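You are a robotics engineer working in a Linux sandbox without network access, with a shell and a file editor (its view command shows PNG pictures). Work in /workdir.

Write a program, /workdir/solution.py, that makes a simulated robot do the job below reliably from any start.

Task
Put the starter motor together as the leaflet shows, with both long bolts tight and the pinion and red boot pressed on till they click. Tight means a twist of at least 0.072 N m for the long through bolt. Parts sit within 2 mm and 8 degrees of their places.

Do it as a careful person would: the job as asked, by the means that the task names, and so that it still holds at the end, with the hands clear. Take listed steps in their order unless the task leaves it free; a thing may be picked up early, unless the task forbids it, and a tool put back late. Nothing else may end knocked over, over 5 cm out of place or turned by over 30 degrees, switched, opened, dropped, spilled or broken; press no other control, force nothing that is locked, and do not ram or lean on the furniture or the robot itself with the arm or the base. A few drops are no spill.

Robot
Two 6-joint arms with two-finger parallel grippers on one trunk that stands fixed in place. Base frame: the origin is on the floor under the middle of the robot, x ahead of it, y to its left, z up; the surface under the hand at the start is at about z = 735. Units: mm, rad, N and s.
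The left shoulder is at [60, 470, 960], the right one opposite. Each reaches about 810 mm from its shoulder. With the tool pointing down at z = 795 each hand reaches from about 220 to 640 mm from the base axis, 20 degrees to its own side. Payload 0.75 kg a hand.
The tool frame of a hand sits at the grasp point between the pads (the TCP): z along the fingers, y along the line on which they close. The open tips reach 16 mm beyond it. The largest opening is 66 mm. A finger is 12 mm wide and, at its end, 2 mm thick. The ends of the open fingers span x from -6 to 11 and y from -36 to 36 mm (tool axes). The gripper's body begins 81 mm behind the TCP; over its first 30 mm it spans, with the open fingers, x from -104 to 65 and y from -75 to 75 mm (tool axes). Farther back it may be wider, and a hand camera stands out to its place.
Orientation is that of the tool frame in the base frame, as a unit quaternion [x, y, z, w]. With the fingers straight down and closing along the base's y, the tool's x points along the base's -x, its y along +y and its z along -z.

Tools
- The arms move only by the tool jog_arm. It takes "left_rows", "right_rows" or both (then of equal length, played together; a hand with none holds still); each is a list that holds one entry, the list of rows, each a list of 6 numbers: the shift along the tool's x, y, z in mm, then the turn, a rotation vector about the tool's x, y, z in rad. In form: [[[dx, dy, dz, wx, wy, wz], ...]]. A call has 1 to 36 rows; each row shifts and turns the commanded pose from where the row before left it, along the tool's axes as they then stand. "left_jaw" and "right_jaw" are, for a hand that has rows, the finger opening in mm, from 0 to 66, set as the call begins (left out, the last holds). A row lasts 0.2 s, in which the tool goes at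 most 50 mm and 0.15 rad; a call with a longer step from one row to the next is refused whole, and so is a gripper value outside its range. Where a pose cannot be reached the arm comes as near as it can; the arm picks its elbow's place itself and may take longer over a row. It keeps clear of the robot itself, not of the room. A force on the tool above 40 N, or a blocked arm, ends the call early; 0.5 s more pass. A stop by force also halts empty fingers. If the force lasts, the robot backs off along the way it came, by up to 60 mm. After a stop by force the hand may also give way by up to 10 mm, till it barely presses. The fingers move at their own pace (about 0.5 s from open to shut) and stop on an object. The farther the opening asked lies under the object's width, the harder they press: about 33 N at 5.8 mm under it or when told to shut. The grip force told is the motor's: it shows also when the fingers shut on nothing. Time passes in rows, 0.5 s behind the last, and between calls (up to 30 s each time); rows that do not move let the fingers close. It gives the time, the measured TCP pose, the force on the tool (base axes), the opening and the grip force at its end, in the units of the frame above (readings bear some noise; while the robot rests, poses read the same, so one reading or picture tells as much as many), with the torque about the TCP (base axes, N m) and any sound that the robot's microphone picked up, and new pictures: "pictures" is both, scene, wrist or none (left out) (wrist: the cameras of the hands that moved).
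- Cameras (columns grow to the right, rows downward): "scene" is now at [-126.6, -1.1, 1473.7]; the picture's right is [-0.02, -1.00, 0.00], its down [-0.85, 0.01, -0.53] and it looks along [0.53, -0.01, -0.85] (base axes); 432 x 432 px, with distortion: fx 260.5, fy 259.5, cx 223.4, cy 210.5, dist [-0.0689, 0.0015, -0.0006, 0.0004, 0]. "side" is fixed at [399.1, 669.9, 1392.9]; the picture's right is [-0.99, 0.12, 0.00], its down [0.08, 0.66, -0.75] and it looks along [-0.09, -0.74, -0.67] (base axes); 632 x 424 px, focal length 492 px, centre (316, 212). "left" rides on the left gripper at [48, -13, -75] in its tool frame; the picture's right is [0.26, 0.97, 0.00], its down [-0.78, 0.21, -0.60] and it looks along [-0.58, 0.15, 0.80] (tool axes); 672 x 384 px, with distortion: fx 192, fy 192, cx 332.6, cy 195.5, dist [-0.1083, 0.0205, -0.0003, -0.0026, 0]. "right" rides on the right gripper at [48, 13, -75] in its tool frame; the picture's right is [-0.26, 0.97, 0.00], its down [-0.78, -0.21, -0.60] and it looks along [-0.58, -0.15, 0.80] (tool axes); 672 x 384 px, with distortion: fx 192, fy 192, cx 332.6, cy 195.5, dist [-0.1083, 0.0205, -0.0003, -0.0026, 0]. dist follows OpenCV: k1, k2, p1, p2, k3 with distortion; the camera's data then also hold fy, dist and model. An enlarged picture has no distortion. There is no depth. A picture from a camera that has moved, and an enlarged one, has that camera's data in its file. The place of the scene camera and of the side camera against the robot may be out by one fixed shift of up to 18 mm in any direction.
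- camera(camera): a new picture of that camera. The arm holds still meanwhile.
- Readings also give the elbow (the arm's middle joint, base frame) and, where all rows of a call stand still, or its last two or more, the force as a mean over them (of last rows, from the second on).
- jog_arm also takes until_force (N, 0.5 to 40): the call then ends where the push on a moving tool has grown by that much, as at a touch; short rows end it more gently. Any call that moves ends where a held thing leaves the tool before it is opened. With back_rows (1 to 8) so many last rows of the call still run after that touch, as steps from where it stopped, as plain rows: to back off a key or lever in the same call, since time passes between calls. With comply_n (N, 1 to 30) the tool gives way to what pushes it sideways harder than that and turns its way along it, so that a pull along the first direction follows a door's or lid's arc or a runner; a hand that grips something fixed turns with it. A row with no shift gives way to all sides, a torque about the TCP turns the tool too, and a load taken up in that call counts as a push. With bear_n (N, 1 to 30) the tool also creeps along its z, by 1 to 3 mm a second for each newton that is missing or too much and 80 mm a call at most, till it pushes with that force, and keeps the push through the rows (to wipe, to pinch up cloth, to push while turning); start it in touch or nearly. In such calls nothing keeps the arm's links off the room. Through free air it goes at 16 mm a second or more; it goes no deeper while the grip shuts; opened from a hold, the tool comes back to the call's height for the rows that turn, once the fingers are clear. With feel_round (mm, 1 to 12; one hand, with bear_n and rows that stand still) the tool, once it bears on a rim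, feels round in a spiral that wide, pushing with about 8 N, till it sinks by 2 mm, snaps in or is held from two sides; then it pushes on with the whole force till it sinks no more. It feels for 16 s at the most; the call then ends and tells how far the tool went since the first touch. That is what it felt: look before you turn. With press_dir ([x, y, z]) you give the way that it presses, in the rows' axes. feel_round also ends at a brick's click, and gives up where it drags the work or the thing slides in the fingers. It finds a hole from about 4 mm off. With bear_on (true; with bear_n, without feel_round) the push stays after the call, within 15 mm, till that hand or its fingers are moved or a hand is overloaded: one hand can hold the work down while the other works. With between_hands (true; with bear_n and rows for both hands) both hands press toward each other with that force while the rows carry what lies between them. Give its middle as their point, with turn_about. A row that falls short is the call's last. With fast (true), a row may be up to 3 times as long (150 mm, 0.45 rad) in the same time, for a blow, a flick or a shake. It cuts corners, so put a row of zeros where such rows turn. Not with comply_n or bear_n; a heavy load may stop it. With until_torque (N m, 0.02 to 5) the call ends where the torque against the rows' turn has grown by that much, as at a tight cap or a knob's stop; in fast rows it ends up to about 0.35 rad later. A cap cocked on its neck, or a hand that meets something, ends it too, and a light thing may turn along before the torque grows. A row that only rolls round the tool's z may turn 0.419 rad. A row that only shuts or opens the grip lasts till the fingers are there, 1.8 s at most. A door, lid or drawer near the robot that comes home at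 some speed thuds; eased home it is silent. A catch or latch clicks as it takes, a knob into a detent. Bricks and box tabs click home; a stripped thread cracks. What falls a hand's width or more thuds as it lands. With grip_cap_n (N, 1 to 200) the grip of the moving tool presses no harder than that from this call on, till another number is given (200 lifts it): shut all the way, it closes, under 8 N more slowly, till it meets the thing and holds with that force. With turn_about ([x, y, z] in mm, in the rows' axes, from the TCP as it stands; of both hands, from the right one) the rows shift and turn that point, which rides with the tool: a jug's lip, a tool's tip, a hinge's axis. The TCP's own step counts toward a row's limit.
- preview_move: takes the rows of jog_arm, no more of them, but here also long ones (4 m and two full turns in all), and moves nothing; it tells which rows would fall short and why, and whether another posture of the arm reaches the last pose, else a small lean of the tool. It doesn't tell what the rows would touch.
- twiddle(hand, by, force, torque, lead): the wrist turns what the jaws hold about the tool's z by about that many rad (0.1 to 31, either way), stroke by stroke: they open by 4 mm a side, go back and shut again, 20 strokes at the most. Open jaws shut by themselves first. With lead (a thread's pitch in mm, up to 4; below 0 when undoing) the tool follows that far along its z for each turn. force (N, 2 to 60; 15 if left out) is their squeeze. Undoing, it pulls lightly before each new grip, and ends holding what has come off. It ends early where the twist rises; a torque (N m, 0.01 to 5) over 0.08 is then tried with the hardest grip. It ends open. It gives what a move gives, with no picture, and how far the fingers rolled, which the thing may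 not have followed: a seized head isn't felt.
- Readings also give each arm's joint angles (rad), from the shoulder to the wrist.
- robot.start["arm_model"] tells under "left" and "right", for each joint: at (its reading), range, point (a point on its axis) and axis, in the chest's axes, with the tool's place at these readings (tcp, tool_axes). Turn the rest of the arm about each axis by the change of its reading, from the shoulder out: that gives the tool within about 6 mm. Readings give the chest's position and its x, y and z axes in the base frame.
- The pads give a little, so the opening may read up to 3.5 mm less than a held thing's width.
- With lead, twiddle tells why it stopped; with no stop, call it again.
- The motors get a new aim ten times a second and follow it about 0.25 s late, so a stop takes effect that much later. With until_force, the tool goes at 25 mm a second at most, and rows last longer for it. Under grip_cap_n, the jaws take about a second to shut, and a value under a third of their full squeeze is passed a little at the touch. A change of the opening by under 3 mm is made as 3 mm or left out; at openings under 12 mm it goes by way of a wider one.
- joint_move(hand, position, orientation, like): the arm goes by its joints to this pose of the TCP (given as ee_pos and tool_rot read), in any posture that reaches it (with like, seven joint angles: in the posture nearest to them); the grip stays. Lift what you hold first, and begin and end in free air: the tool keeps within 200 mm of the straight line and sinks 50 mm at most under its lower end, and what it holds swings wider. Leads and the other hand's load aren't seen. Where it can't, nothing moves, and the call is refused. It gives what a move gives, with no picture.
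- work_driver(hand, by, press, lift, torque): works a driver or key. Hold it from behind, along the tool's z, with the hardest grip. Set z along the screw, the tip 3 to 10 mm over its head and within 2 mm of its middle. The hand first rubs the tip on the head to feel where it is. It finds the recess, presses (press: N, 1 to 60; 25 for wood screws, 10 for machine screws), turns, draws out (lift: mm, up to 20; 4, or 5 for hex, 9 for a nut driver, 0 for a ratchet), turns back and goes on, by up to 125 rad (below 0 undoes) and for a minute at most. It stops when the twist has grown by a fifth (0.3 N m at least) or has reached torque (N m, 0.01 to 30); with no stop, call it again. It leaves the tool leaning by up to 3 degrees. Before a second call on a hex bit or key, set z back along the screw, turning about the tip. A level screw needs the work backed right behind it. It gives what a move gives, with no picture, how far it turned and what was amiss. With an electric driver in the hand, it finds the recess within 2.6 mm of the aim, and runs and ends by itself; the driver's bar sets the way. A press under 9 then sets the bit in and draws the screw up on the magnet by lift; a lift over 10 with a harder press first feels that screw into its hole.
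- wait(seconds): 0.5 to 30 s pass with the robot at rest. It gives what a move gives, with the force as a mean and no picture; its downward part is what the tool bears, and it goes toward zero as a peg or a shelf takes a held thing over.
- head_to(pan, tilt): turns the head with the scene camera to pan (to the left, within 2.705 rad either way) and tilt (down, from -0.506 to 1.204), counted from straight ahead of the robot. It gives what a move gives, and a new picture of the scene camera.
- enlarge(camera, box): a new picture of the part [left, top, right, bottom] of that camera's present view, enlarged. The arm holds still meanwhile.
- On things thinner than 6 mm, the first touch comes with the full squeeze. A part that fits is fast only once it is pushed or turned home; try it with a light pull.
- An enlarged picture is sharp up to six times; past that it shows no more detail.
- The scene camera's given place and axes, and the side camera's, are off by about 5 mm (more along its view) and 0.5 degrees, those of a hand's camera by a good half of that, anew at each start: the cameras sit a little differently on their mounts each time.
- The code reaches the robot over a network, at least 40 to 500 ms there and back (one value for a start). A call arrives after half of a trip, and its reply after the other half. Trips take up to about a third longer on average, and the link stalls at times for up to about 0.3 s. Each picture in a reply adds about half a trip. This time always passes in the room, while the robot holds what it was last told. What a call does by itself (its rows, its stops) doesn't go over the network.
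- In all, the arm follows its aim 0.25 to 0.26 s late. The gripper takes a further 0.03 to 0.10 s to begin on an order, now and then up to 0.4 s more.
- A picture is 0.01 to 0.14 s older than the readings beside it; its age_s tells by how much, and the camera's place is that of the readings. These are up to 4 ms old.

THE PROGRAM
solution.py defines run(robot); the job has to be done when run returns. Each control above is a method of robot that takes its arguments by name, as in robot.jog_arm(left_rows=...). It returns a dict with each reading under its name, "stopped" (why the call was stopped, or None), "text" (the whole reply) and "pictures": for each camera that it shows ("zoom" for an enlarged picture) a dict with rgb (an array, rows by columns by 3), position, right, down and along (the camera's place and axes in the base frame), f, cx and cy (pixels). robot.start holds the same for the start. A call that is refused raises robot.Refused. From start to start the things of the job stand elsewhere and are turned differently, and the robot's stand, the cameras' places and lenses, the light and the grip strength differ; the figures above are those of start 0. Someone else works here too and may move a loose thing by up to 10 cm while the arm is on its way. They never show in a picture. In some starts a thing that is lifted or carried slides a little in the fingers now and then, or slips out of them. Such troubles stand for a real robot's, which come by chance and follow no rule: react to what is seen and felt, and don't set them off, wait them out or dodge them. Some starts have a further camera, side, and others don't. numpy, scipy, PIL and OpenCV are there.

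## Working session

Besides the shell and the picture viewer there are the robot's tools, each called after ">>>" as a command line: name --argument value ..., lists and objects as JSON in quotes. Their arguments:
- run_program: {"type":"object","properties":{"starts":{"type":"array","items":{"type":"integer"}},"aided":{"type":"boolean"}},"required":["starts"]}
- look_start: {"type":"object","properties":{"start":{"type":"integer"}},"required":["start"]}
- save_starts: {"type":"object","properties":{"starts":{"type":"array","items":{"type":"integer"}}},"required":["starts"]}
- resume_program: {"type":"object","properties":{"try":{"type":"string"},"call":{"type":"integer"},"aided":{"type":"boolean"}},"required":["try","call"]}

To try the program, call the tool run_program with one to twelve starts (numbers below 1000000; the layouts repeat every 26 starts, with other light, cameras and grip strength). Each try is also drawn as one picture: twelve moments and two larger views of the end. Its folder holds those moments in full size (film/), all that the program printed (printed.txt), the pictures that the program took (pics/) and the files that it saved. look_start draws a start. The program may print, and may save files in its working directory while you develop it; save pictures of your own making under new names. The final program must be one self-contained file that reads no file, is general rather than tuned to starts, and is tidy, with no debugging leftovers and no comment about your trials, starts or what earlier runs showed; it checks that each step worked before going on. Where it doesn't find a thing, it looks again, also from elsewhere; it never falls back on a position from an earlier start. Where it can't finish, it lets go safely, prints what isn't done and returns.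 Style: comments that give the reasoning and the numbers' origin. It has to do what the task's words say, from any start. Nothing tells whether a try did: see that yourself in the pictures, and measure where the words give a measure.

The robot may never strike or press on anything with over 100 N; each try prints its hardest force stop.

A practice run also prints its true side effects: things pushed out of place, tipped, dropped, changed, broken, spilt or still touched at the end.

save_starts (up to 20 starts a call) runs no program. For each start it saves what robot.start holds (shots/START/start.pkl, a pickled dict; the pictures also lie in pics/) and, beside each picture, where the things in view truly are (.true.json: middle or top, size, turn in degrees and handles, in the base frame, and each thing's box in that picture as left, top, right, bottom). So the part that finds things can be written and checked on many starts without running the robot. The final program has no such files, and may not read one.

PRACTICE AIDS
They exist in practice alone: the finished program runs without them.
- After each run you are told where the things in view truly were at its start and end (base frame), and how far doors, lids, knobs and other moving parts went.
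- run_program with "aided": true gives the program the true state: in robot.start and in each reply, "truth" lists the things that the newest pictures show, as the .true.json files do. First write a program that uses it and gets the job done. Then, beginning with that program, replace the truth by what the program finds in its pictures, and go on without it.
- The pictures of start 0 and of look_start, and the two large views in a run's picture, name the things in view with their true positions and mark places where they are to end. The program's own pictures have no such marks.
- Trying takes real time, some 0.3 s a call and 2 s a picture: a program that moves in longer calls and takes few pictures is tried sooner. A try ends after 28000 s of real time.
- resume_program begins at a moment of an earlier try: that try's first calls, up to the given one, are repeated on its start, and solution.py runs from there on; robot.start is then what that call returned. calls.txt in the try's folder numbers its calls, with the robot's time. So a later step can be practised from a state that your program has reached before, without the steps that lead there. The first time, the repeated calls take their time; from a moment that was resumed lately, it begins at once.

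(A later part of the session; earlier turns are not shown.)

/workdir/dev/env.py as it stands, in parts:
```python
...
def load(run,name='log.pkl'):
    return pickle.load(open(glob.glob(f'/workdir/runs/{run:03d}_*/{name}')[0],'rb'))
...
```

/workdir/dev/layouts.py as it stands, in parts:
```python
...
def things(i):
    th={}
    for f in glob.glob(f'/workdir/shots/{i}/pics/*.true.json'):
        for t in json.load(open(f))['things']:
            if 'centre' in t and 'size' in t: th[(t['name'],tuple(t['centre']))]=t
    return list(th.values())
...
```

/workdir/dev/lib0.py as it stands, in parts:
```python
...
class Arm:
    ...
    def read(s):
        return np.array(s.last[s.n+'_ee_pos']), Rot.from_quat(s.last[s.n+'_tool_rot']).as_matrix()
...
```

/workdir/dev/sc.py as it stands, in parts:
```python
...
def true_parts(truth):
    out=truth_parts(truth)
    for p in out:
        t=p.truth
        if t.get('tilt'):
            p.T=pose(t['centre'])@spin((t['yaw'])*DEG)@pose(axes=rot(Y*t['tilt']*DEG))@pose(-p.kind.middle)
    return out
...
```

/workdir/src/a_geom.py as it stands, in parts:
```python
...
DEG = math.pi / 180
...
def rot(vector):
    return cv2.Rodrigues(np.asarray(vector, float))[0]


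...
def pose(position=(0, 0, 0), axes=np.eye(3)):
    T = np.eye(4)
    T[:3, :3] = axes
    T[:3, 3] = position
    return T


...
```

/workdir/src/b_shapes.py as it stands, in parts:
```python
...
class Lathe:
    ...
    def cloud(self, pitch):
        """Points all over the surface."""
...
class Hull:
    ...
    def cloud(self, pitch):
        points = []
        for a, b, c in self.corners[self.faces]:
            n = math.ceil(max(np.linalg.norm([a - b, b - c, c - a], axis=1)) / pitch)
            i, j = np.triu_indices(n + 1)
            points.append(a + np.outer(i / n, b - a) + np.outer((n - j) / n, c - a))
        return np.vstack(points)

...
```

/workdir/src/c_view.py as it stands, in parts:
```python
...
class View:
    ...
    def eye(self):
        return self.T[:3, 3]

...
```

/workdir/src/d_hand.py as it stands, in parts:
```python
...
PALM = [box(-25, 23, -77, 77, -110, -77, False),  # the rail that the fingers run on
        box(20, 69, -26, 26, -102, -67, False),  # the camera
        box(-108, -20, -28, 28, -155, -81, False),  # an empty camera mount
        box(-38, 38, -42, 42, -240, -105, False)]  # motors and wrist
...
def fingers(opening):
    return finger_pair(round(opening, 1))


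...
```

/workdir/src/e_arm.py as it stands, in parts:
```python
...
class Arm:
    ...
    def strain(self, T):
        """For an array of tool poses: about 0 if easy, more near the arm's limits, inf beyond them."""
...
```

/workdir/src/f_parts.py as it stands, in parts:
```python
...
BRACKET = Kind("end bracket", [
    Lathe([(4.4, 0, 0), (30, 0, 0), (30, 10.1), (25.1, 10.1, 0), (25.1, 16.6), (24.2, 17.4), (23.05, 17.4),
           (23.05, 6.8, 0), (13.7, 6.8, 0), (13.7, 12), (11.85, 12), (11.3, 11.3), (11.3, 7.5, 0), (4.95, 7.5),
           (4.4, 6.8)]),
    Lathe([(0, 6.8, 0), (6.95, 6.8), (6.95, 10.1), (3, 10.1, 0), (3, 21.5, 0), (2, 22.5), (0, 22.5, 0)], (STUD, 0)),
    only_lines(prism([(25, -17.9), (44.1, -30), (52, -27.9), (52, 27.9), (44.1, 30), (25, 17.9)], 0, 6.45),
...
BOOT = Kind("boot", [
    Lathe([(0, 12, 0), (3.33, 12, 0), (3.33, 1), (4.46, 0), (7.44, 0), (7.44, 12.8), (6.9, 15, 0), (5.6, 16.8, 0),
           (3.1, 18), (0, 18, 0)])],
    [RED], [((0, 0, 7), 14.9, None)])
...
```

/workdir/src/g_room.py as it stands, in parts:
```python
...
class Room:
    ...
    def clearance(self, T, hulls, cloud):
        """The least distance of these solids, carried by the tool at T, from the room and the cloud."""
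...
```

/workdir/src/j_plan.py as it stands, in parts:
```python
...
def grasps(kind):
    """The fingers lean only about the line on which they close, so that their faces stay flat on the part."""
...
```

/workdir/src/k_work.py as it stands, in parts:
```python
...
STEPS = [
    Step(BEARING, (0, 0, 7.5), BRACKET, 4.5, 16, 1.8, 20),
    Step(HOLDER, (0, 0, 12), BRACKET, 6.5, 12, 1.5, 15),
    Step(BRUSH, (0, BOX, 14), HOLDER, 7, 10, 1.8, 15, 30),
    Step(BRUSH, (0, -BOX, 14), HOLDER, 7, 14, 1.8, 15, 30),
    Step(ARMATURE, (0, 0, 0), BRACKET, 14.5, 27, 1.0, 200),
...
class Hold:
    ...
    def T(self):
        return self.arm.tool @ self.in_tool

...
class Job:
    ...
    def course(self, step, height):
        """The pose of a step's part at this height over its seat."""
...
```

```bash
cd /workdir; sed -i 's/BRACKET, 4.5, 16, 1.8, 20/BRACKET, 4.5, 16, 2.9, 20/' src/k_work.py; cat > /tmp/an.py <<'E'
exec(open('/workdir/dev/sc.py').read())
from layouts import things
class Rb: pass
s=0
r=Rb(); r.start=pickle.load(open(f'shots/{s}/start.pkl','rb')); job=Job(r); room=job.room
P=true_parts(things(s)); room.parts=P; job.bracket=[p for p in P if p.kind is BRACKET][0]; job.bracket.in_motor=np.eye(4); room.board=job.bracket.T@pose([-27,0,0])
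for st in STEPS[:-1]:
    p=[p for p in P if p.kind is st.kind and p.in_motor is None][0]; p.in_motor=pose(st.seat); p.T=job.bracket.T@p.in_motor
boot=[p for p in P if p.kind is BOOT][0]; cloud=room.cloud([boot]); st=STEPS[-1]; T=job.course(st,st.drop)
for g in grasps(BOOT):
    W=T@g.T
    if abs(W[0,1])<.3 and g.lean in(12,18,24,42,45,48) and W[0,2]>0 and W[1,1]*W[0,1]>=-1e-6:
        print(g.lean,W[:3,0],'fing %.1f'%room.clearance(W,fingers(20),cloud),'palm',[round(room.clearance(W,[h],cloud)) for h in PALM],[round(float(a.strain(W)),1) for a in job.arms])
print()
L=pose([450,100,745+7.44])@pose(axes=rot(Y*90*DEG))@pose(-BOOT.middle)
for g in grasps(BOOT):
    W=L@g.T
    if abs(W[1,1])>.999 and g.lean>40 and W[2,2]<0:
        print(g.lean,W[:3,0],'fing %.1f'%room.clearance(W,fingers(25),cloud[:0]),'palm',[round(room.clearance(W,[h],cloud[:0])) for h in PALM])
E
python3 /tmp/an.py
```

```text
12 [ 0.94 -0.25  0.21] fing 2.3 palm [25, 13, 30, 30] [3.7, 0.6]
12 [ 0.98 -0.    0.21] fing 5.3 palm [25, 13, 30, 30] [4.4, 1.0]
12 [-0.94  0.25 -0.21] fing -2.0 palm [23, 30, 27, 30] [2.7, 0.4]
12 [-0.98  0.   -0.21] fing 1.9 palm [23, 30, 27, 30] [4.0, 0.2]
18 [ 0.92 -0.25  0.31] fing 5.8 palm [30, 19, 29, 30] [2.1, 0.6]
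18 [ 0.95 -0.    0.31] fing 6.4 palm [30, 19, 30, 30] [2.9, 0.9]
18 [-0.92  0.25 -0.31] fing 2.9 palm [29, 30, 30, 30] [1.2, 0.5]
18 [-0.95  0.   -0.31] fing 5.8 palm [29, 30, 30, 30] [2.7, 0.3]
24 [ 0.88 -0.24  0.41] fing 5.7 palm [30, 25, 24, 30] [1.3, 0.6]
24 [ 0.91 -0.    0.41] fing 6.4 palm [30, 25, 26, 30] [2.0, 0.8]
24 [-0.88  0.24 -0.41] fing 6.2 palm [30, 30, 30, 30] [0.5, 0.7]
24 [-0.91  0.   -0.41] fing 6.4 palm [30, 30, 30, 30] [1.8, 0.5]
42 [ 0.72 -0.19  0.67] fing 5.5 palm [30, 30, 9, 30] [1.3, 0.9]
42 [ 0.74 -0.    0.67] fing 6.3 palm [30, 30, 9, 30] [1.1, 1.2]
42 [-0.72  0.19 -0.67] fing 5.7 palm [30, 30, 30, 30] [1.6, 1.7]
42 [-0.74  0.   -0.67] fing 6.3 palm [30, 30, 30, 30] [1.5, 1.9]
45 [ 0.68 -0.18  0.71] fing 5.9 palm [30, 30, -2, 30] [1.5, 1.0]
45 [ 0.71 -0.    0.71] fing 6.4 palm [30, 30, -2, 30] [1.2, 1.3]
45 [-0.68  0.18 -0.71] fing 5.9 palm [30, 30, 30, 30] [1.9, 1.9]
45 [-0.71  0.   -0.71] fing 6.4 palm [30, 30, 30, 30] [1.7, 2.2]
48 [ 0.65 -0.17  0.74] fing 6.1 palm [30, 30, -12, 30] [1.7, 1.0]
48 [ 0.67 -0.    0.74] fing 6.4 palm [30, 30, -12, 30] [1.3, 1.5]
48 [-0.65  0.17 -0.74] fing 6.3 palm [30, 30, 30, 30] [2.3, 2.1]
48 [-0.67  0.   -0.74] fing 6.4 palm [30, 30, 30, 30] [1.9, 2.5]

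42 [ 0.67 -0.   -0.74] fing 2.5 palm [30, 23, 30, 30]
42 [-0.67  0.    0.74] fing 2.5 palm [30, 30, -2, 30]
45 [ 0.71 -0.   -0.71] fing 2.6 palm [30, 24, 30, 30]
45 [-0.71  0.    0.71] fing 2.6 palm [30, 30, 6, 30]
48 [ 0.74 -0.   -0.67] fing 2.8 palm [30, 24, 30, 30]
48 [-0.74  0.    0.67] fing 2.8 palm [30, 30, 14, 30]
```

```bash
cd /workdir && wc -l src/* dev/*.py && cat dev/build.sh
```

```text
    83 src/a_geom.py
   183 src/b_shapes.py
   207 src/c_view.py
    39 src/d_hand.py
   269 src/e_arm.py
   141 src/f_parts.py
   133 src/g_room.py
    80 src/h_calibrate.py
   181 src/i_find.py
   131 src/j_plan.py
   373 src/k_work.py
    28 dev/an5.py
    22 dev/br.py
    38 dev/env.py
    26 dev/errm.py
    23 dev/f1.py
    18 dev/f2.py
    22 dev/fing.py
    13 dev/hand.py
     9 dev/hand2.py
    46 dev/helpers.py
    28 dev/layouts.py
    97 dev/lib0.py
    17 dev/mont.py
    10 dev/mount.py
    63 dev/parts.py
    17 dev/pl.py
    19 dev/plat.py
    19 dev/plat2.py
    33 dev/rd.py
    16 dev/reach.py
    18 dev/s0.py
    29 dev/sc.py
    49 dev/shape.py
     3 dev/show.py
    38 dev/t1.py
    23 dev/t2.py
    61 dev/t3.py
    42 dev/t4.py
    42 dev/t5.py
    14 dev/t6.py
     9 dev/t7.py
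  2712 total
#!/bin/bash
# build.sh [test file]  : solution.py = src parts (+ dev helpers + test)
cd /workdir
if [ -z "$1" ]; then cat src/[a-z]_*.py > solution.py; else cat src/[a-y]_*.py dev/helpers.py "$1" > solution.py; fi
python3 -m py_compile solution.py && rm -rf __pycache__
```

```bash
cd /workdir && cat src/a_geom.py src/b_shapes.py src/d_hand.py
```

```text
import functools
import itertools
import math
from typing import NamedTuple

import cv2
import numpy as np
from scipy.optimize import least_squares
from scipy.spatial import ConvexHull
from scipy.spatial.transform import Rotation

# ---------------------------------------------------------------------------
# Poses: 4 x 4 matrices, lengths in mm
# ---------------------------------------------------------------------------

X, Y, Z = np.eye(3)
DEG = math.pi / 180


def unit(v):
    v = np.asarray(v, float)
    return v / (np.linalg.norm(v, axis=-1, keepdims=True) + 1e-12)


def rot(vector):
    return cv2.Rodrigues(np.asarray(vector, float))[0]


def rotvec(matrix):
    return Rotation.from_matrix(matrix).as_rotvec()


def pose(position=(0, 0, 0), axes=np.eye(3)):
    T = np.eye(4)
    T[:3, :3] = axes
    T[:3, 3] = position
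    return T


def inv(T):
    return pose(-T[:3, :3].T @ T[:3, 3], T[:3, :3].T)


def apply(T, points):
    return np.asarray(points, float) @ T[:3, :3].T + T[:3, 3]


def spin(angle):
    return pose(axes=rot(Z * angle))


def up(height):
    return pose(Z * height)


def nudge(T, step):
    """T shifted by step[:3] and turned about its own origin by step[3:]."""
    return pose(T[:3, 3] + step[:3], rot(step[3:]) @ T[:3, :3])


def gap(A, B):
    """The step that takes A to B."""
    return np.r_[B[:3, 3] - A[:3, 3], rotvec(B[:3, :3] @ A[:3, :3].T)]


def angle_between(a, b):
    return math.atan2(np.linalg.norm(np.cross(a, b)), np.dot(a, b))


def align(a, b):
    """The least rotation that takes direction a to direction b."""
    axis = np.cross(a, b)
    if np.linalg.norm(axis) < 1e-9:
        axis = np.cross(a, X if abs(a[0]) < 0.9 else Y)
    return rot(unit(axis) * angle_between(a, b))


def wrap(angle, period=2 * math.pi):
    return (angle + period / 2) % period - period / 2


def heading(T):
    return math.atan2(T[1, 0], T[0, 0])


# ---------------------------------------------------------------------------
# Solid models: they tell which edges a camera sees
# ---------------------------------------------------------------------------

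class Lathe:
    """A solid of revolution about local z. The profile is a list of (r, z)
    corners; a third entry 0 marks a corner that shows no sharp edge."""

    def __init__(self, profile, at=(0, 0)):
        self.at = np.array([at[0], at[1], 0.0])
        self.corners = np.array([(*c, 1)[:3] for c in profile], float)
        self.start = self.corners[:, :2]
        self.span = np.roll(self.start, -1, 0) - self.start
        real = self.start[:, 0] + self.start[:, 0] + self.span[:, 0] > 0
        self.start, self.span = self.start[real], self.span[real]
        r, z = self.corners[:, 0].max(), self.corners[:, 1]
        self.bounds = self.at + list(itertools.product((-r, r), (-r, r), (z.min(), z.max())))

    def edges(self, eye, pitch):
        """Points and tangents on the corner circles and the outlines of the walls."""
        points, tangents = [], []
        for r, z, sharp in self.corners:
            if sharp and r > 0:
                n = max(10, int(2 * math.pi * r / pitch))
                a = (np.arange(n) + 0.5) * 2 * math.pi / n
                points.append(np.c_[r * np.cos(a), r * np.sin(a), np.full(n, z)])
                tangents.append(np.c_[-np.sin(a), np.cos(a), np.zeros(n)])
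        e = eye - self.at
        for (r, z), (dr, dz) in zip(self.start, self.span):
            if abs(dz) < 1.1:
                continue
            c = (r + (e[2] - z) * dr / dz) / (math.hypot(e[0], e[1]) + 1e-9)
            if abs(c) < 0.97:
                n = max(2, int(math.hypot(dr, dz) / pitch))
                s = (np.arange(n) + 0.5) / n
                for a in math.atan2(e[1], e[0]) + np.array([-1, 1]) * math.acos(c):
                    out = np.array([math.cos(a), math.sin(a), 0])
                    points.append(np.outer(r + s * dr, out) + np.outer(z + s * dz, Z))
                    tangents.append(np.tile(unit(dr * out + dz * Z), (n, 1)))
        if not points:
            return np.zeros((0, 3)), np.zeros((0, 3))
        return np.vstack(points) + self.at, np.vstack(tangents)

    def hit(self, eye, rays):
        """For each ray eye + t * ray, the first t > 0 on the surface, else inf."""
        e = eye - self.at
        (r, z), (dr, dz) = self.start.T, self.span.T
        rr = (rays[:, :2] ** 2).sum(1)[:, None]
        er = (rays[:, :2] @ e[:2])[:, None]
        ee = e[:2] @ e[:2]
        rz = rays[:, 2:] + 1e-12
        flat = np.abs(dz) < 1e-9
        t = (z[flat] - e[2]) / rz
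        s = (np.sqrt(np.maximum(ee + 2 * er * t + rr * t * t, 0)) - r[flat]) / dr[flat]
        found = [np.where((s >= 0) & (s <= 1) & (t > 0), t, np.inf)]
        r, z, dz, slope = r[~flat], z[~flat], dz[~flat], dr[~flat] / dz[~flat]
        r0, r1 = r + slope * (e[2] - z), slope * rz
        a, b, c = rr - r1 * r1 + 1e-12, er - r0 * r1, ee - r0 * r0
        square = b * b - a * c
        root = np.sqrt(np.maximum(square, 0))
        for t in ((-b - root) / a, (-b + root) / a):
            s = (e[2] + t * rz - z) / dz
            found.append(np.where((square > 0) & (s >= 0) & (s <= 1) & (t > 0), t, np.inf))
        return np.hstack(found).min(1)

    def cloud(self, pitch):
        """Points all over the surface."""
        rings = []
        for start, span in zip(self.start, self.span):
            n = math.ceil(np.linalg.norm(span) / pitch)
            for r, z in start + np.outer(np.arange(n + 1) / max(n, 1), span):
                a = np.linspace(0, 2 * math.pi, math.ceil(2 * math.pi * r / pitch) + 1, endpoint=False)
                rings.append(np.c_[r * np.cos(a), r * np.sin(a), np.full(len(a), z)])
        return np.vstack(rings) + self.at


class Hull:
    """A convex solid, given by its corners."""

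    def __init__(self, corners, drawn=True):
        hull = ConvexHull(np.asarray(corners, float))
        self.corners, self.bounds, self.faces = hull.points, hull.points, hull.simplices
        self.planes = np.unique(hull.equations.round(5), axis=0)
        self.lines, self.creases = [], []  # sharp edges; blunt ones, which only show in outline
        for i, near in enumerate(hull.neighbors if drawn else []):
            for k, j in enumerate(near):
                line, planes = hull.points[np.delete(hull.simplices[i], k)], hull.equations[[i, j]]
                if i < j and planes[0, :3] @ planes[1, :3] < 0.9:
                    self.lines.append(line)
                elif i < j and planes[0, :3] @ planes[1, :3] < 0.999:
                    self.creases.append((line, planes))

    def edges(self, eye, pitch):
        points, tangents = [np.zeros((0, 3))], [np.zeros((0, 3))]
        for a, b in self.lines + [line for line, planes in self.creases if np.prod(planes @ [*eye, 1]) < 0]:
            n = max(1, int(np.linalg.norm(b - a) / pitch))
            points.append(a + np.outer((np.arange(n) + 0.5) / n, b - a))
            tangents.append(np.tile(unit(b - a), (n, 1)))
        return np.vstack(points), np.vstack(tangents)

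    def hit(self, eye, rays):
        rate = rays @ self.planes[:, :3].T + 1e-12
        t = -(self.planes[:, :3] @ eye + self.planes[:, 3]) / rate
        enter = np.where(rate < 0, t, -np.inf).max(1)
        leave = np.where(rate > 0, t, np.inf).min(1)
        return np.where((enter < leave) & (enter > 0), enter, np.inf)

    def cloud(self, pitch):
        points = []
        for a, b, c in self.corners[self.faces]:
            n = math.ceil(max(np.linalg.norm([a - b, b - c, c - a], axis=1)) / pitch)
            i, j = np.triu_indices(n + 1)
            points.append(a + np.outer(i / n, b - a) + np.outer((n - j) / n, c - a))
        return np.vstack(points)

    def distance(self, points):
        """How far the points lie outside (a little too small off the corners)."""
        return (points @ self.planes[:, :3].T + self.planes[:, 3]).max(1)


class Placed:
    """A solid at the pose T, so that several parts can be fitted as one body."""

    def __init__(self, solid, T):
        self.solid, self.T = solid, T

    def edges(self, eye, pitch):
        points, tangents = self.solid.edges(apply(inv(self.T), eye), pitch)
        return apply(self.T, points), tangents @ self.T[:3, :3].T

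    def hit(self, eye, rays):
        return self.solid.hit(apply(inv(self.T), eye), rays @ self.T[:3, :3])


def prism(outline, z0, z1, drawn=True):
    return Hull([(x, y, z) for x, y in outline for z in (z0, z1)], drawn)


def box(x0, x1, y0, y1, z0, z1, drawn=True):
    return prism([(x0, y0), (x1, y0), (x1, y1), (x0, y1)], z0, z1, drawn)


def circle(r, z, at=(0, 0)):
    """A mark or shallow hole: only its outline counts."""
    return Lathe([(r, z - 0.01), (r + 0.01, z, 0), (r, z, 0)], at)


def surface(solids, pitch=2.5):
    points = np.vstack([solid.cloud(pitch) for solid in solids])
    return points[np.unique((points / (0.5 * pitch)).round(), axis=0, return_index=True)[1]]


def depth_along(bodies, eye, rays):
    """First hit of each ray on any of the bodies: (solids, pose) pairs."""
    t = np.full(len(rays), np.inf)
    for solids, T in bodies:
        local_eye, local_rays = apply(inv(T), eye), rays @ T[:3, :3]
        for solid in solids:
            t = np.minimum(t, solid.hit(local_eye, local_rays))
    return t


def visible_edges(solids, T, view, pitch, others=()):
    """The edge points and tangents (model frame) of a body that the view shows."""
    eye = apply(inv(T), view.eye)
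    points, tangents = map(np.vstack, zip(*(s.edges(eye, pitch) for s in solids)))
    world = apply(T, points)
    keep = view.shows(world, 3)
    points, tangents, world = points[keep], tangents[keep], world[keep]
    rays = world - view.eye
    reach = np.linalg.norm(rays, axis=1)
    # A ray that grazes a round wall meets it a little before the outline: try
    # a ray 0.12 mm to either side, and take the point if either gets there.
    side = unit(np.cross(rays, tangents @ T[:3, :3].T))
    own = [depth_along([(solids, T)], view.eye, rays + k * 0.12 * side) for k in (-1, 1)]
    keep = np.maximum(*own) > 1 - 0.3 / reach
    # What other bodies hide is known less well, so keep 0.8 mm from their outlines.
    if others:
        for k in (-1, 1):
            keep[keep] = depth_along(others, view.eye, (rays + k * 0.8 * side)[keep]) > 1 - 1.0 / reach[keep]
    return points[keep], tangents[keep]


# ---------------------------------------------------------------------------
# The hand's shape in the tool frame, measured on pictures of it
# ---------------------------------------------------------------------------

TIP = 16.0  # the fingertips' z
TIP_MIDDLE = 3.5  # the x of the middle of their 10 mm edge
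# Cross sections of a finger: z, x from and to, y from and to (outward from the tip's inner face).
FINGER_SECTIONS = [(TIP, -1.5, 8.5, -0.12, 1.65), (-4, -8.5, 12.43, 1.84, 10.54), (-26, -17, 17.5, 3.9, 20),
                   (-33, -20, 22, 4.6, 23), (-45, -26, 30, 5.5, 27), (-56, -23, 24, 4, 27), (-78, -21, 21, 3, 26)]
PALM = [box(-25, 23, -77, 77, -110, -77, False),  # the rail that the fingers run on
        box(20, 69, -26, 26, -102, -67, False),  # the camera
        box(-108, -20, -28, 28, -155, -81, False),  # an empty camera mount
        box(-38, 38, -42, 42, -240, -105, False)]  # motors and wrist


@functools.lru_cache(maxsize=64)
def finger_pair(opening):
    solids = []
    for side in (-1, 1):
        for first, last in ((0, 1), (1, 2), (2, 6)):
            corners = [(x, side * (opening / 2 + y), z) for z, x0, x1, y0, y1 in FINGER_SECTIONS[first:last + 1]
                       for x in (x1, x0) for y in (y0, y1)]
            solids.append(Hull(corners, False))
            if first == 0:
                # The edges near the tip that the hand's camera sees.
                solids[-1].lines = [solids[-1].corners[[a, b]] for a, b in ((0, 2), (0, 1), (2, 6), (1, 5), (0, 4))]
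    return solids


def fingers(opening):
    return finger_pair(round(opening, 1))


def hand_axes(yaw, tilt, roll=0.0):
    """Tool axes with the fingers down and the camera looking along yaw; tilt
    leans the fingers toward yaw, roll leans them sideways."""
    return rot(Z * yaw) @ rot(-Y * tilt) @ rot(X * roll) @ np.diag([-1.0, 1.0, -1.0])
```

```bash
cd /workdir && cat src/e_arm.py
```

```text
# ---------------------------------------------------------------------------
# One arm: its kinematics, their errors, and moves that allow for joint friction
# ---------------------------------------------------------------------------

MOVING_JOINTS = [0, 1, 3, 4, 5, 6]  # the model's third joint is rigid
WAIST, SHOULDER, ELBOW, FOREARM, PITCH, ROLL = range(6)
UPPER_ARM, LOWER_ARM, HAND_LENGTH = 306.0, 300.0, 200.0  # from the arm model
STRETCH = 597.0  # shoulder to wrist: the elbow is then still bent by 20 degrees
# How far the true arm may differ from the read one: offset, sag and play of the six joints (rad;
# the makers speak of 2 to 6 degrees), a shift of the whole arm (mm), and the hand's seat (mm, rad).
ERROR_SPREAD = np.r_[0.02, 0.015, 0.015, 0.04, 0.03, 0.06, [0.01] * 6, [0.004] * 6, [15] * 3, [1] * 3, [0.005] * 3]
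STIFFNESS = np.array([43, 265, 227, 10, 37, 10]) * 1e3  # of the joints, N mm per rad


class Trouble(Exception):
    """A step did not go as it should."""


class Arm:
    """Joint angles q are always as the motors read them. The true hand lies
    where `true_pose` puts it, once `errors` has been calibrated."""

    def __init__(self, robot, side):
        self.robot, self.side = robot, side
        model = robot.start["arm_model"][side]
        chest = pose(robot.start["chest position"], np.array(robot.start["chest axes"]).T)
        self.rest = np.array(model["at"])[MOVING_JOINTS]
        self.limits = np.array(model["range"])[MOVING_JOINTS]
        self.points = apply(chest, np.array(model["point"])[MOVING_JOINTS])
        self.axes = unit(np.array(model["axis"])[MOVING_JOINTS] @ chest[:3, :3].T)
        self.home = chest @ pose(model["tcp"], Rotation.from_matrix(np.array(model["tool_axes"]).T).as_matrix())
        self.errors = np.zeros(len(ERROR_SPREAD))
        self.drift, self.load = np.zeros(6), 0.0  # what `dead_band` has yet to learn; the load in N
        self.take(robot.start)
        self.aim, self.aim_known = self.read, False
        self.lens = robot.start["pictures"][side]
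        self.mount = self.told_mount = inv(self.read) @ camera_pose(self.lens)

    # -- kinematics

    def forward(self, q, jacobian=False):
        R, t, axes, points = np.eye(3), np.zeros(3), [], []
        for axis, point, turn in zip(self.axes, self.points, q - self.rest):
            axes.append(R @ axis)
            points.append(R @ point + t)
            step = rot(axis * turn)
            t, R = t + R @ (point - step @ point), R @ step
        T = pose(t, R) @ self.home
        if not jacobian:
            return T
        axes, arms = np.array(axes).T, (T[:3, 3] - np.array(points)).T
        return T, np.vstack([axes[[1, 2, 0]] * arms[[2, 0, 1]] - axes[[2, 0, 1]] * arms[[1, 2, 0]], axes])

    def inverse(self, T, q):
        """The angles near q at which the model gives T; None if it is out of reach."""
        scale = np.array([1, 1, 1, HAND_LENGTH, HAND_LENGTH, HAND_LENGTH])
        q = np.array(q, float)
        for _ in range(40):
            now, J = self.forward(q, True)
            miss, J = gap(now, T) * scale, J * scale[:, None]
            if np.abs(miss).max() < 0.01:
                return q
            step = np.linalg.solve(J.T @ J + np.eye(6), J.T @ miss)
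            q += step * min(1, 0.3 / np.abs(step).max())
        return None

    def offsets(self, q, errors):
        """True minus read joint angles: a fixed part, and sag and play under the hand's weight."""
        T, J = self.forward(q, True)
        x, y = -0.5 * HAND_LENGTH * T[:2, 2]
        lever = J[2] + J[3] * y - J[4] * x
        return errors[:6] + errors[6:12] * lever / 400 + errors[12:18] * np.tanh(lever / 15)

    def true_pose(self, q, errors=None):
        e = self.errors if errors is None else errors
        return pose(e[18:21]) @ self.forward(q + self.offsets(q, e)) @ pose(e[21:24], rot(e[24:27]))

    def solve(self, T, near=None):
        """The read angles that bring the true hand to T: next to `near`, or else with the elbow up."""
        e = self.errors
        T = pose(-e[18:21]) @ T @ inv(pose(e[21:24], rot(e[24:27])))
        if near is None:
            was, new = (wrist_of(P) - self.points[SHOULDER] for P in (self.home, T))
            swing = wrap(math.atan2(new[1], new[0]) - math.atan2(was[1], was[0]))
            near = np.array([self.rest[WAIST] + swing * self.axes[WAIST, 2], 0.6, 1.4, 0, 1.0, 0])
            near[ROLL] = heading(inv(self.forward(near)) @ T) * (self.axes[ROLL] @ self.home[:3, 2])
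        true = self.inverse(T, near + self.offsets(near, e))
        if true is None:
            raise Trouble(f"the {self.side} arm cannot reach")
        return true - self.offsets(true - self.offsets(near, e), e)

    @property
    def shoulder(self):
        return self.points[SHOULDER] + self.errors[18:21]

    def strain(self, T):
        """For an array of tool poses: about 0 if easy, more near the arm's limits, inf beyond them."""
        fingers_way, reach = T[..., :3, 2], wrist_of(T) - self.shoulder
        d = np.linalg.norm(reach, axis=-1)
        slope = np.arcsin(reach[..., 2] / d) - np.arccos(
            np.clip((d * d + LOWER_ARM ** 2 - UPPER_ARM ** 2) / (2 * d * LOWER_ARM), -1, 1))
        forearm = unit(reach * [1, 1, 0]) * np.cos(slope)[..., None] + Z * np.sin(slope)[..., None]
        hinge = unit(np.cross(forearm, fingers_way))
        pitch, roll, twist = (np.arccos(np.clip((a * b).sum(-1), -1, 1)) for a, b in (
            (forearm, fingers_way), (hinge, T[..., :3, 1]), (hinge, unit(np.cross(Z, reach)))))
        # The straighter the elbow, the less exactly the hand comes to rest.
        cost = (np.maximum(d - 520, 0) / 25) ** 2 + (np.maximum(np.abs(pitch - 1.1) - 0.5, 0) / 0.15) ** 2
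        # The wrist locks up when straight, and the hand meets the forearm when bent far.
        able = (d < STRETCH) & (d > 260) & (pitch > 0.3) & (pitch < 1.8) & (roll < 2.75) & (twist < 1.5)
        return np.where(able, cost + (roll / 2) ** 4 + twist ** 2, np.inf)

    def within_reach(self, T):
        """T, drawn toward the shoulder as far as it has to be."""
        reach = wrist_of(T) - self.shoulder
        excess = np.linalg.norm(reach[:2]) - math.sqrt(max(STRETCH ** 2 - reach[2] ** 2, 0))
        return pose(-unit(reach * [1, 1, 0]) * max(excess, 0)) @ T

    # -- readings and pictures

    def take(self, reply):
        def get(name):
            return np.array(reply[f"{self.side}_{name}"], float)

        self.reply = reply
        self.read = pose(get("ee_pos"), Rotation.from_quat(get("tool_rot")).as_matrix())
        # Angles and orientation are good to 0.7 mrad, the position to 0.05 mm: weigh them so.
        angles = get("joint angles")[MOVING_JOINTS]
        T, J = self.forward(angles, True)
        weight = np.repeat([7e-4 / 0.05, 1], 3) ** 2
        self.q = angles + np.linalg.solve(J.T * weight @ J + np.eye(6), J.T * weight @ gap(T, self.read))
        self.force, self.width = get("contact_force"), float(get("grip_width"))
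        return reply

    @property
    def tool(self):
        return self.true_pose(self.q)

    def view_of(self, picture):
        q = self.inverse(camera_pose(picture) @ inv(self.told_mount), self.q)
        self.q = self.q if q is None else q
        view = View(picture, self.tool @ self.mount)
        view.q, view.tool, view.hand = self.q, self.tool, (fingers(self.width), self.tool)
        return view

    def look(self, points):
        """A picture, enlarged to just hold these points."""
        frame = zoom_frame(View(self.lens, self.tool @ self.mount), points)
        return self.view_of(self.robot.enlarge(camera=self.side, box=frame)["pictures"]["zoom"])

    # -- moves

    def play(self, commands, jaw=None, **options):
        """Command these joint angles, one row each."""
        if jaw is not None:
            options[f"{self.side}_jaw"] = float(np.clip(jaw, 0, 66))
        rows = []
        for q in commands:
            start = self.aim
            whole = gap(start, self.forward(q))
            parts = max(1, math.ceil(np.linalg.norm(whole[:3]) / 49), math.ceil(np.linalg.norm(whole[3:]) / 0.148))
            for k in range(parts):
                step = inv(self.aim) @ nudge(start, whole * (k + 1) / parts)
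                # The robot reads rows to 0.1 mm and 0.1 mrad; its aim is the sum of what it read.
                shift, turn = step[:3, 3].round(1), rotvec(step[:3, :3]).round(4)
                self.aim = self.aim @ pose(shift, rot(turn))
                rows.append([*shift.tolist(), *turn.tolist()])
        for first in range(0, len(rows), 36):
            self.take(self.robot.jog_arm(**{f"{self.side}_rows": [rows[first:first + 36]]}, **options))
            if self.reply["stopped"]:
                self.lose_aim()
                raise Trouble(f"the {self.side} arm stopped: {self.reply['stopped']}")

    def lose_aim(self):
        """The robot has set the aim itself, to about where the hand is."""
        self.aim, self.aim_known = self.read, False

    def find_aim(self):
        """Only joint_move sets the aim outright: send it to where the hand already is."""
        if not self.aim_known:
            aim = self.forward(self.q + self.dead_band(self.q)[0])
            place, turn = aim[:3, 3].round(1), Rotation.from_matrix(aim[:3, :3]).as_quat().round(4)
            self.take(self.robot.joint_move(hand=self.side, position=place.tolist(), orientation=turn.tolist()))
            self.aim, self.aim_known = pose(place, Rotation.from_quat(turn).as_matrix()), True

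    def dead_band(self, q):
        """A joint stays put while its command lies within `friction` of its angle plus `sag`.
        The figures (mrad) come from moving each joint to and fro at several reaches."""
        T, J = self.forward(q, True)
        reach = np.linalg.norm((T[:3, 3] - 150 * T[:3, 2] - self.points[SHOULDER])[:2])
        sag = np.array([0, 2.9 - 0.059 * reach, -4.7, 0, -1.3, 0]) + [0, 0, 0, 0.03, 0.035, 0] * J[2]
        friction = np.array([2.3, 7 + 0.0272 * reach, 6, 2.1, 4, 2.4])
        return sag / 1000 + self.drift + J[2] * self.load / STIFFNESS, friction / 1000

    def follow(self, angles, free=True, **options):
        """Take the joints through these angles, each command leading its joint by the
        friction. The last row takes the lead off again, or the joints would creep on."""
        start, last, way, commands = self.q, self.q, np.zeros(6), []
        for q in angles:
            moves = np.abs(q - last) > 6e-4
            way, last = np.where(moves, np.sign(q - last), way), np.where(moves, q, last)
            sag, friction = self.dead_band(q)
            commands.append(q + sag + way * friction)
        self.play(commands + commands[-1:] * 2 + [angles[-1] + sag], **options)
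        if free:
            slid = np.abs(self.q - start) > 0.012
            self.drift = np.clip(self.drift + 0.15 * slid * np.clip(angles[-1] - self.q, -0.005, 0.005), -0.01, 0.01)

    def line(self, T, start=None, pace=12.0):
        """Joint angles along the straight way to T."""
        q = self.q if start is None else start
        begin = self.true_pose(q)
        whole, angles = gap(begin, T), []
        for share in eased(max(np.linalg.norm(whole[:3]) / pace, np.linalg.norm(whole[3:]) / 0.08)):
            q = self.solve(nudge(begin, whole * share), q)
            angles.append(q)
        return angles

    def sweep(self, start, end):
        """Joint angles along the even turn of all joints from start to end."""
        way = np.linalg.norm(self.forward(end)[:3, 3] - self.forward(start)[:3, 3])
        return [start + (end - start) * share for share in eased(max(way / 32, np.abs(end - start).max() / 0.1))]

    def go(self, T, pace=12.0, **options):
        self.follow(self.line(T, pace=pace), **options)

    def set_jaw(self, opening, rows=3, **options):
        self.take(self.robot.jog_arm(**{f"{self.side}_rows": [[[0] * 6] * rows], f"{self.side}_jaw": opening}, **options))

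    def settle(self, T, point, across=0.5, along=1.0, tries=4):
        """Bring a point of the hand to where it lies for the tool pose T. Each call lands
        about 0.45 mm off at random, so it may take a few."""
        for _ in range(tries):
            miss = apply(T, point) - apply(self.tool, point)
            if math.hypot(*miss[:2]) < across and abs(miss[2]) < along and np.abs(gap(self.tool, T)[3:]).max() < DEG:
                return
            self.go(T)


def wrist_of(T):
    return T[..., :3, 3] - HAND_LENGTH * T[..., :3, 2]


def eased(steps):
    """Shares of a way of so many full steps, starting and ending gently."""
    if steps < 0.6:
        return np.ones(1)
    n = math.ceil(steps) + 2
    speed = np.minimum(np.minimum(np.arange(n) + 1, n - np.arange(n) - 0.4), 2.5)
    return np.cumsum(speed) / speed.sum()


def zoom_frame(view, points):
    """The box in the camera's whole field that holds the points, in the field's own shape."""
    pixels = view.project(points)
    size = np.array([view.width, view.height])
    low, high = np.clip(pixels.min(0), 0, size), np.clip(pixels.max(0), 0, size)
    half = size * np.clip(((high - low) / size).max(), 1 / 6, 1) / 2
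    middle = np.clip((low + high) / 2, half, size - half)
    return [int(round(v)) for v in (*(middle - half), *(middle + half))]


CUBE_DIRECTIONS = unit([d for d in itertools.product((-1, 0, 1), repeat=3) if any(d)])


def ball(centre, radius):
    """Points that stand for a ball, to frame a picture with."""
    return np.asarray(centre) + radius * CUBE_DIRECTIONS
```

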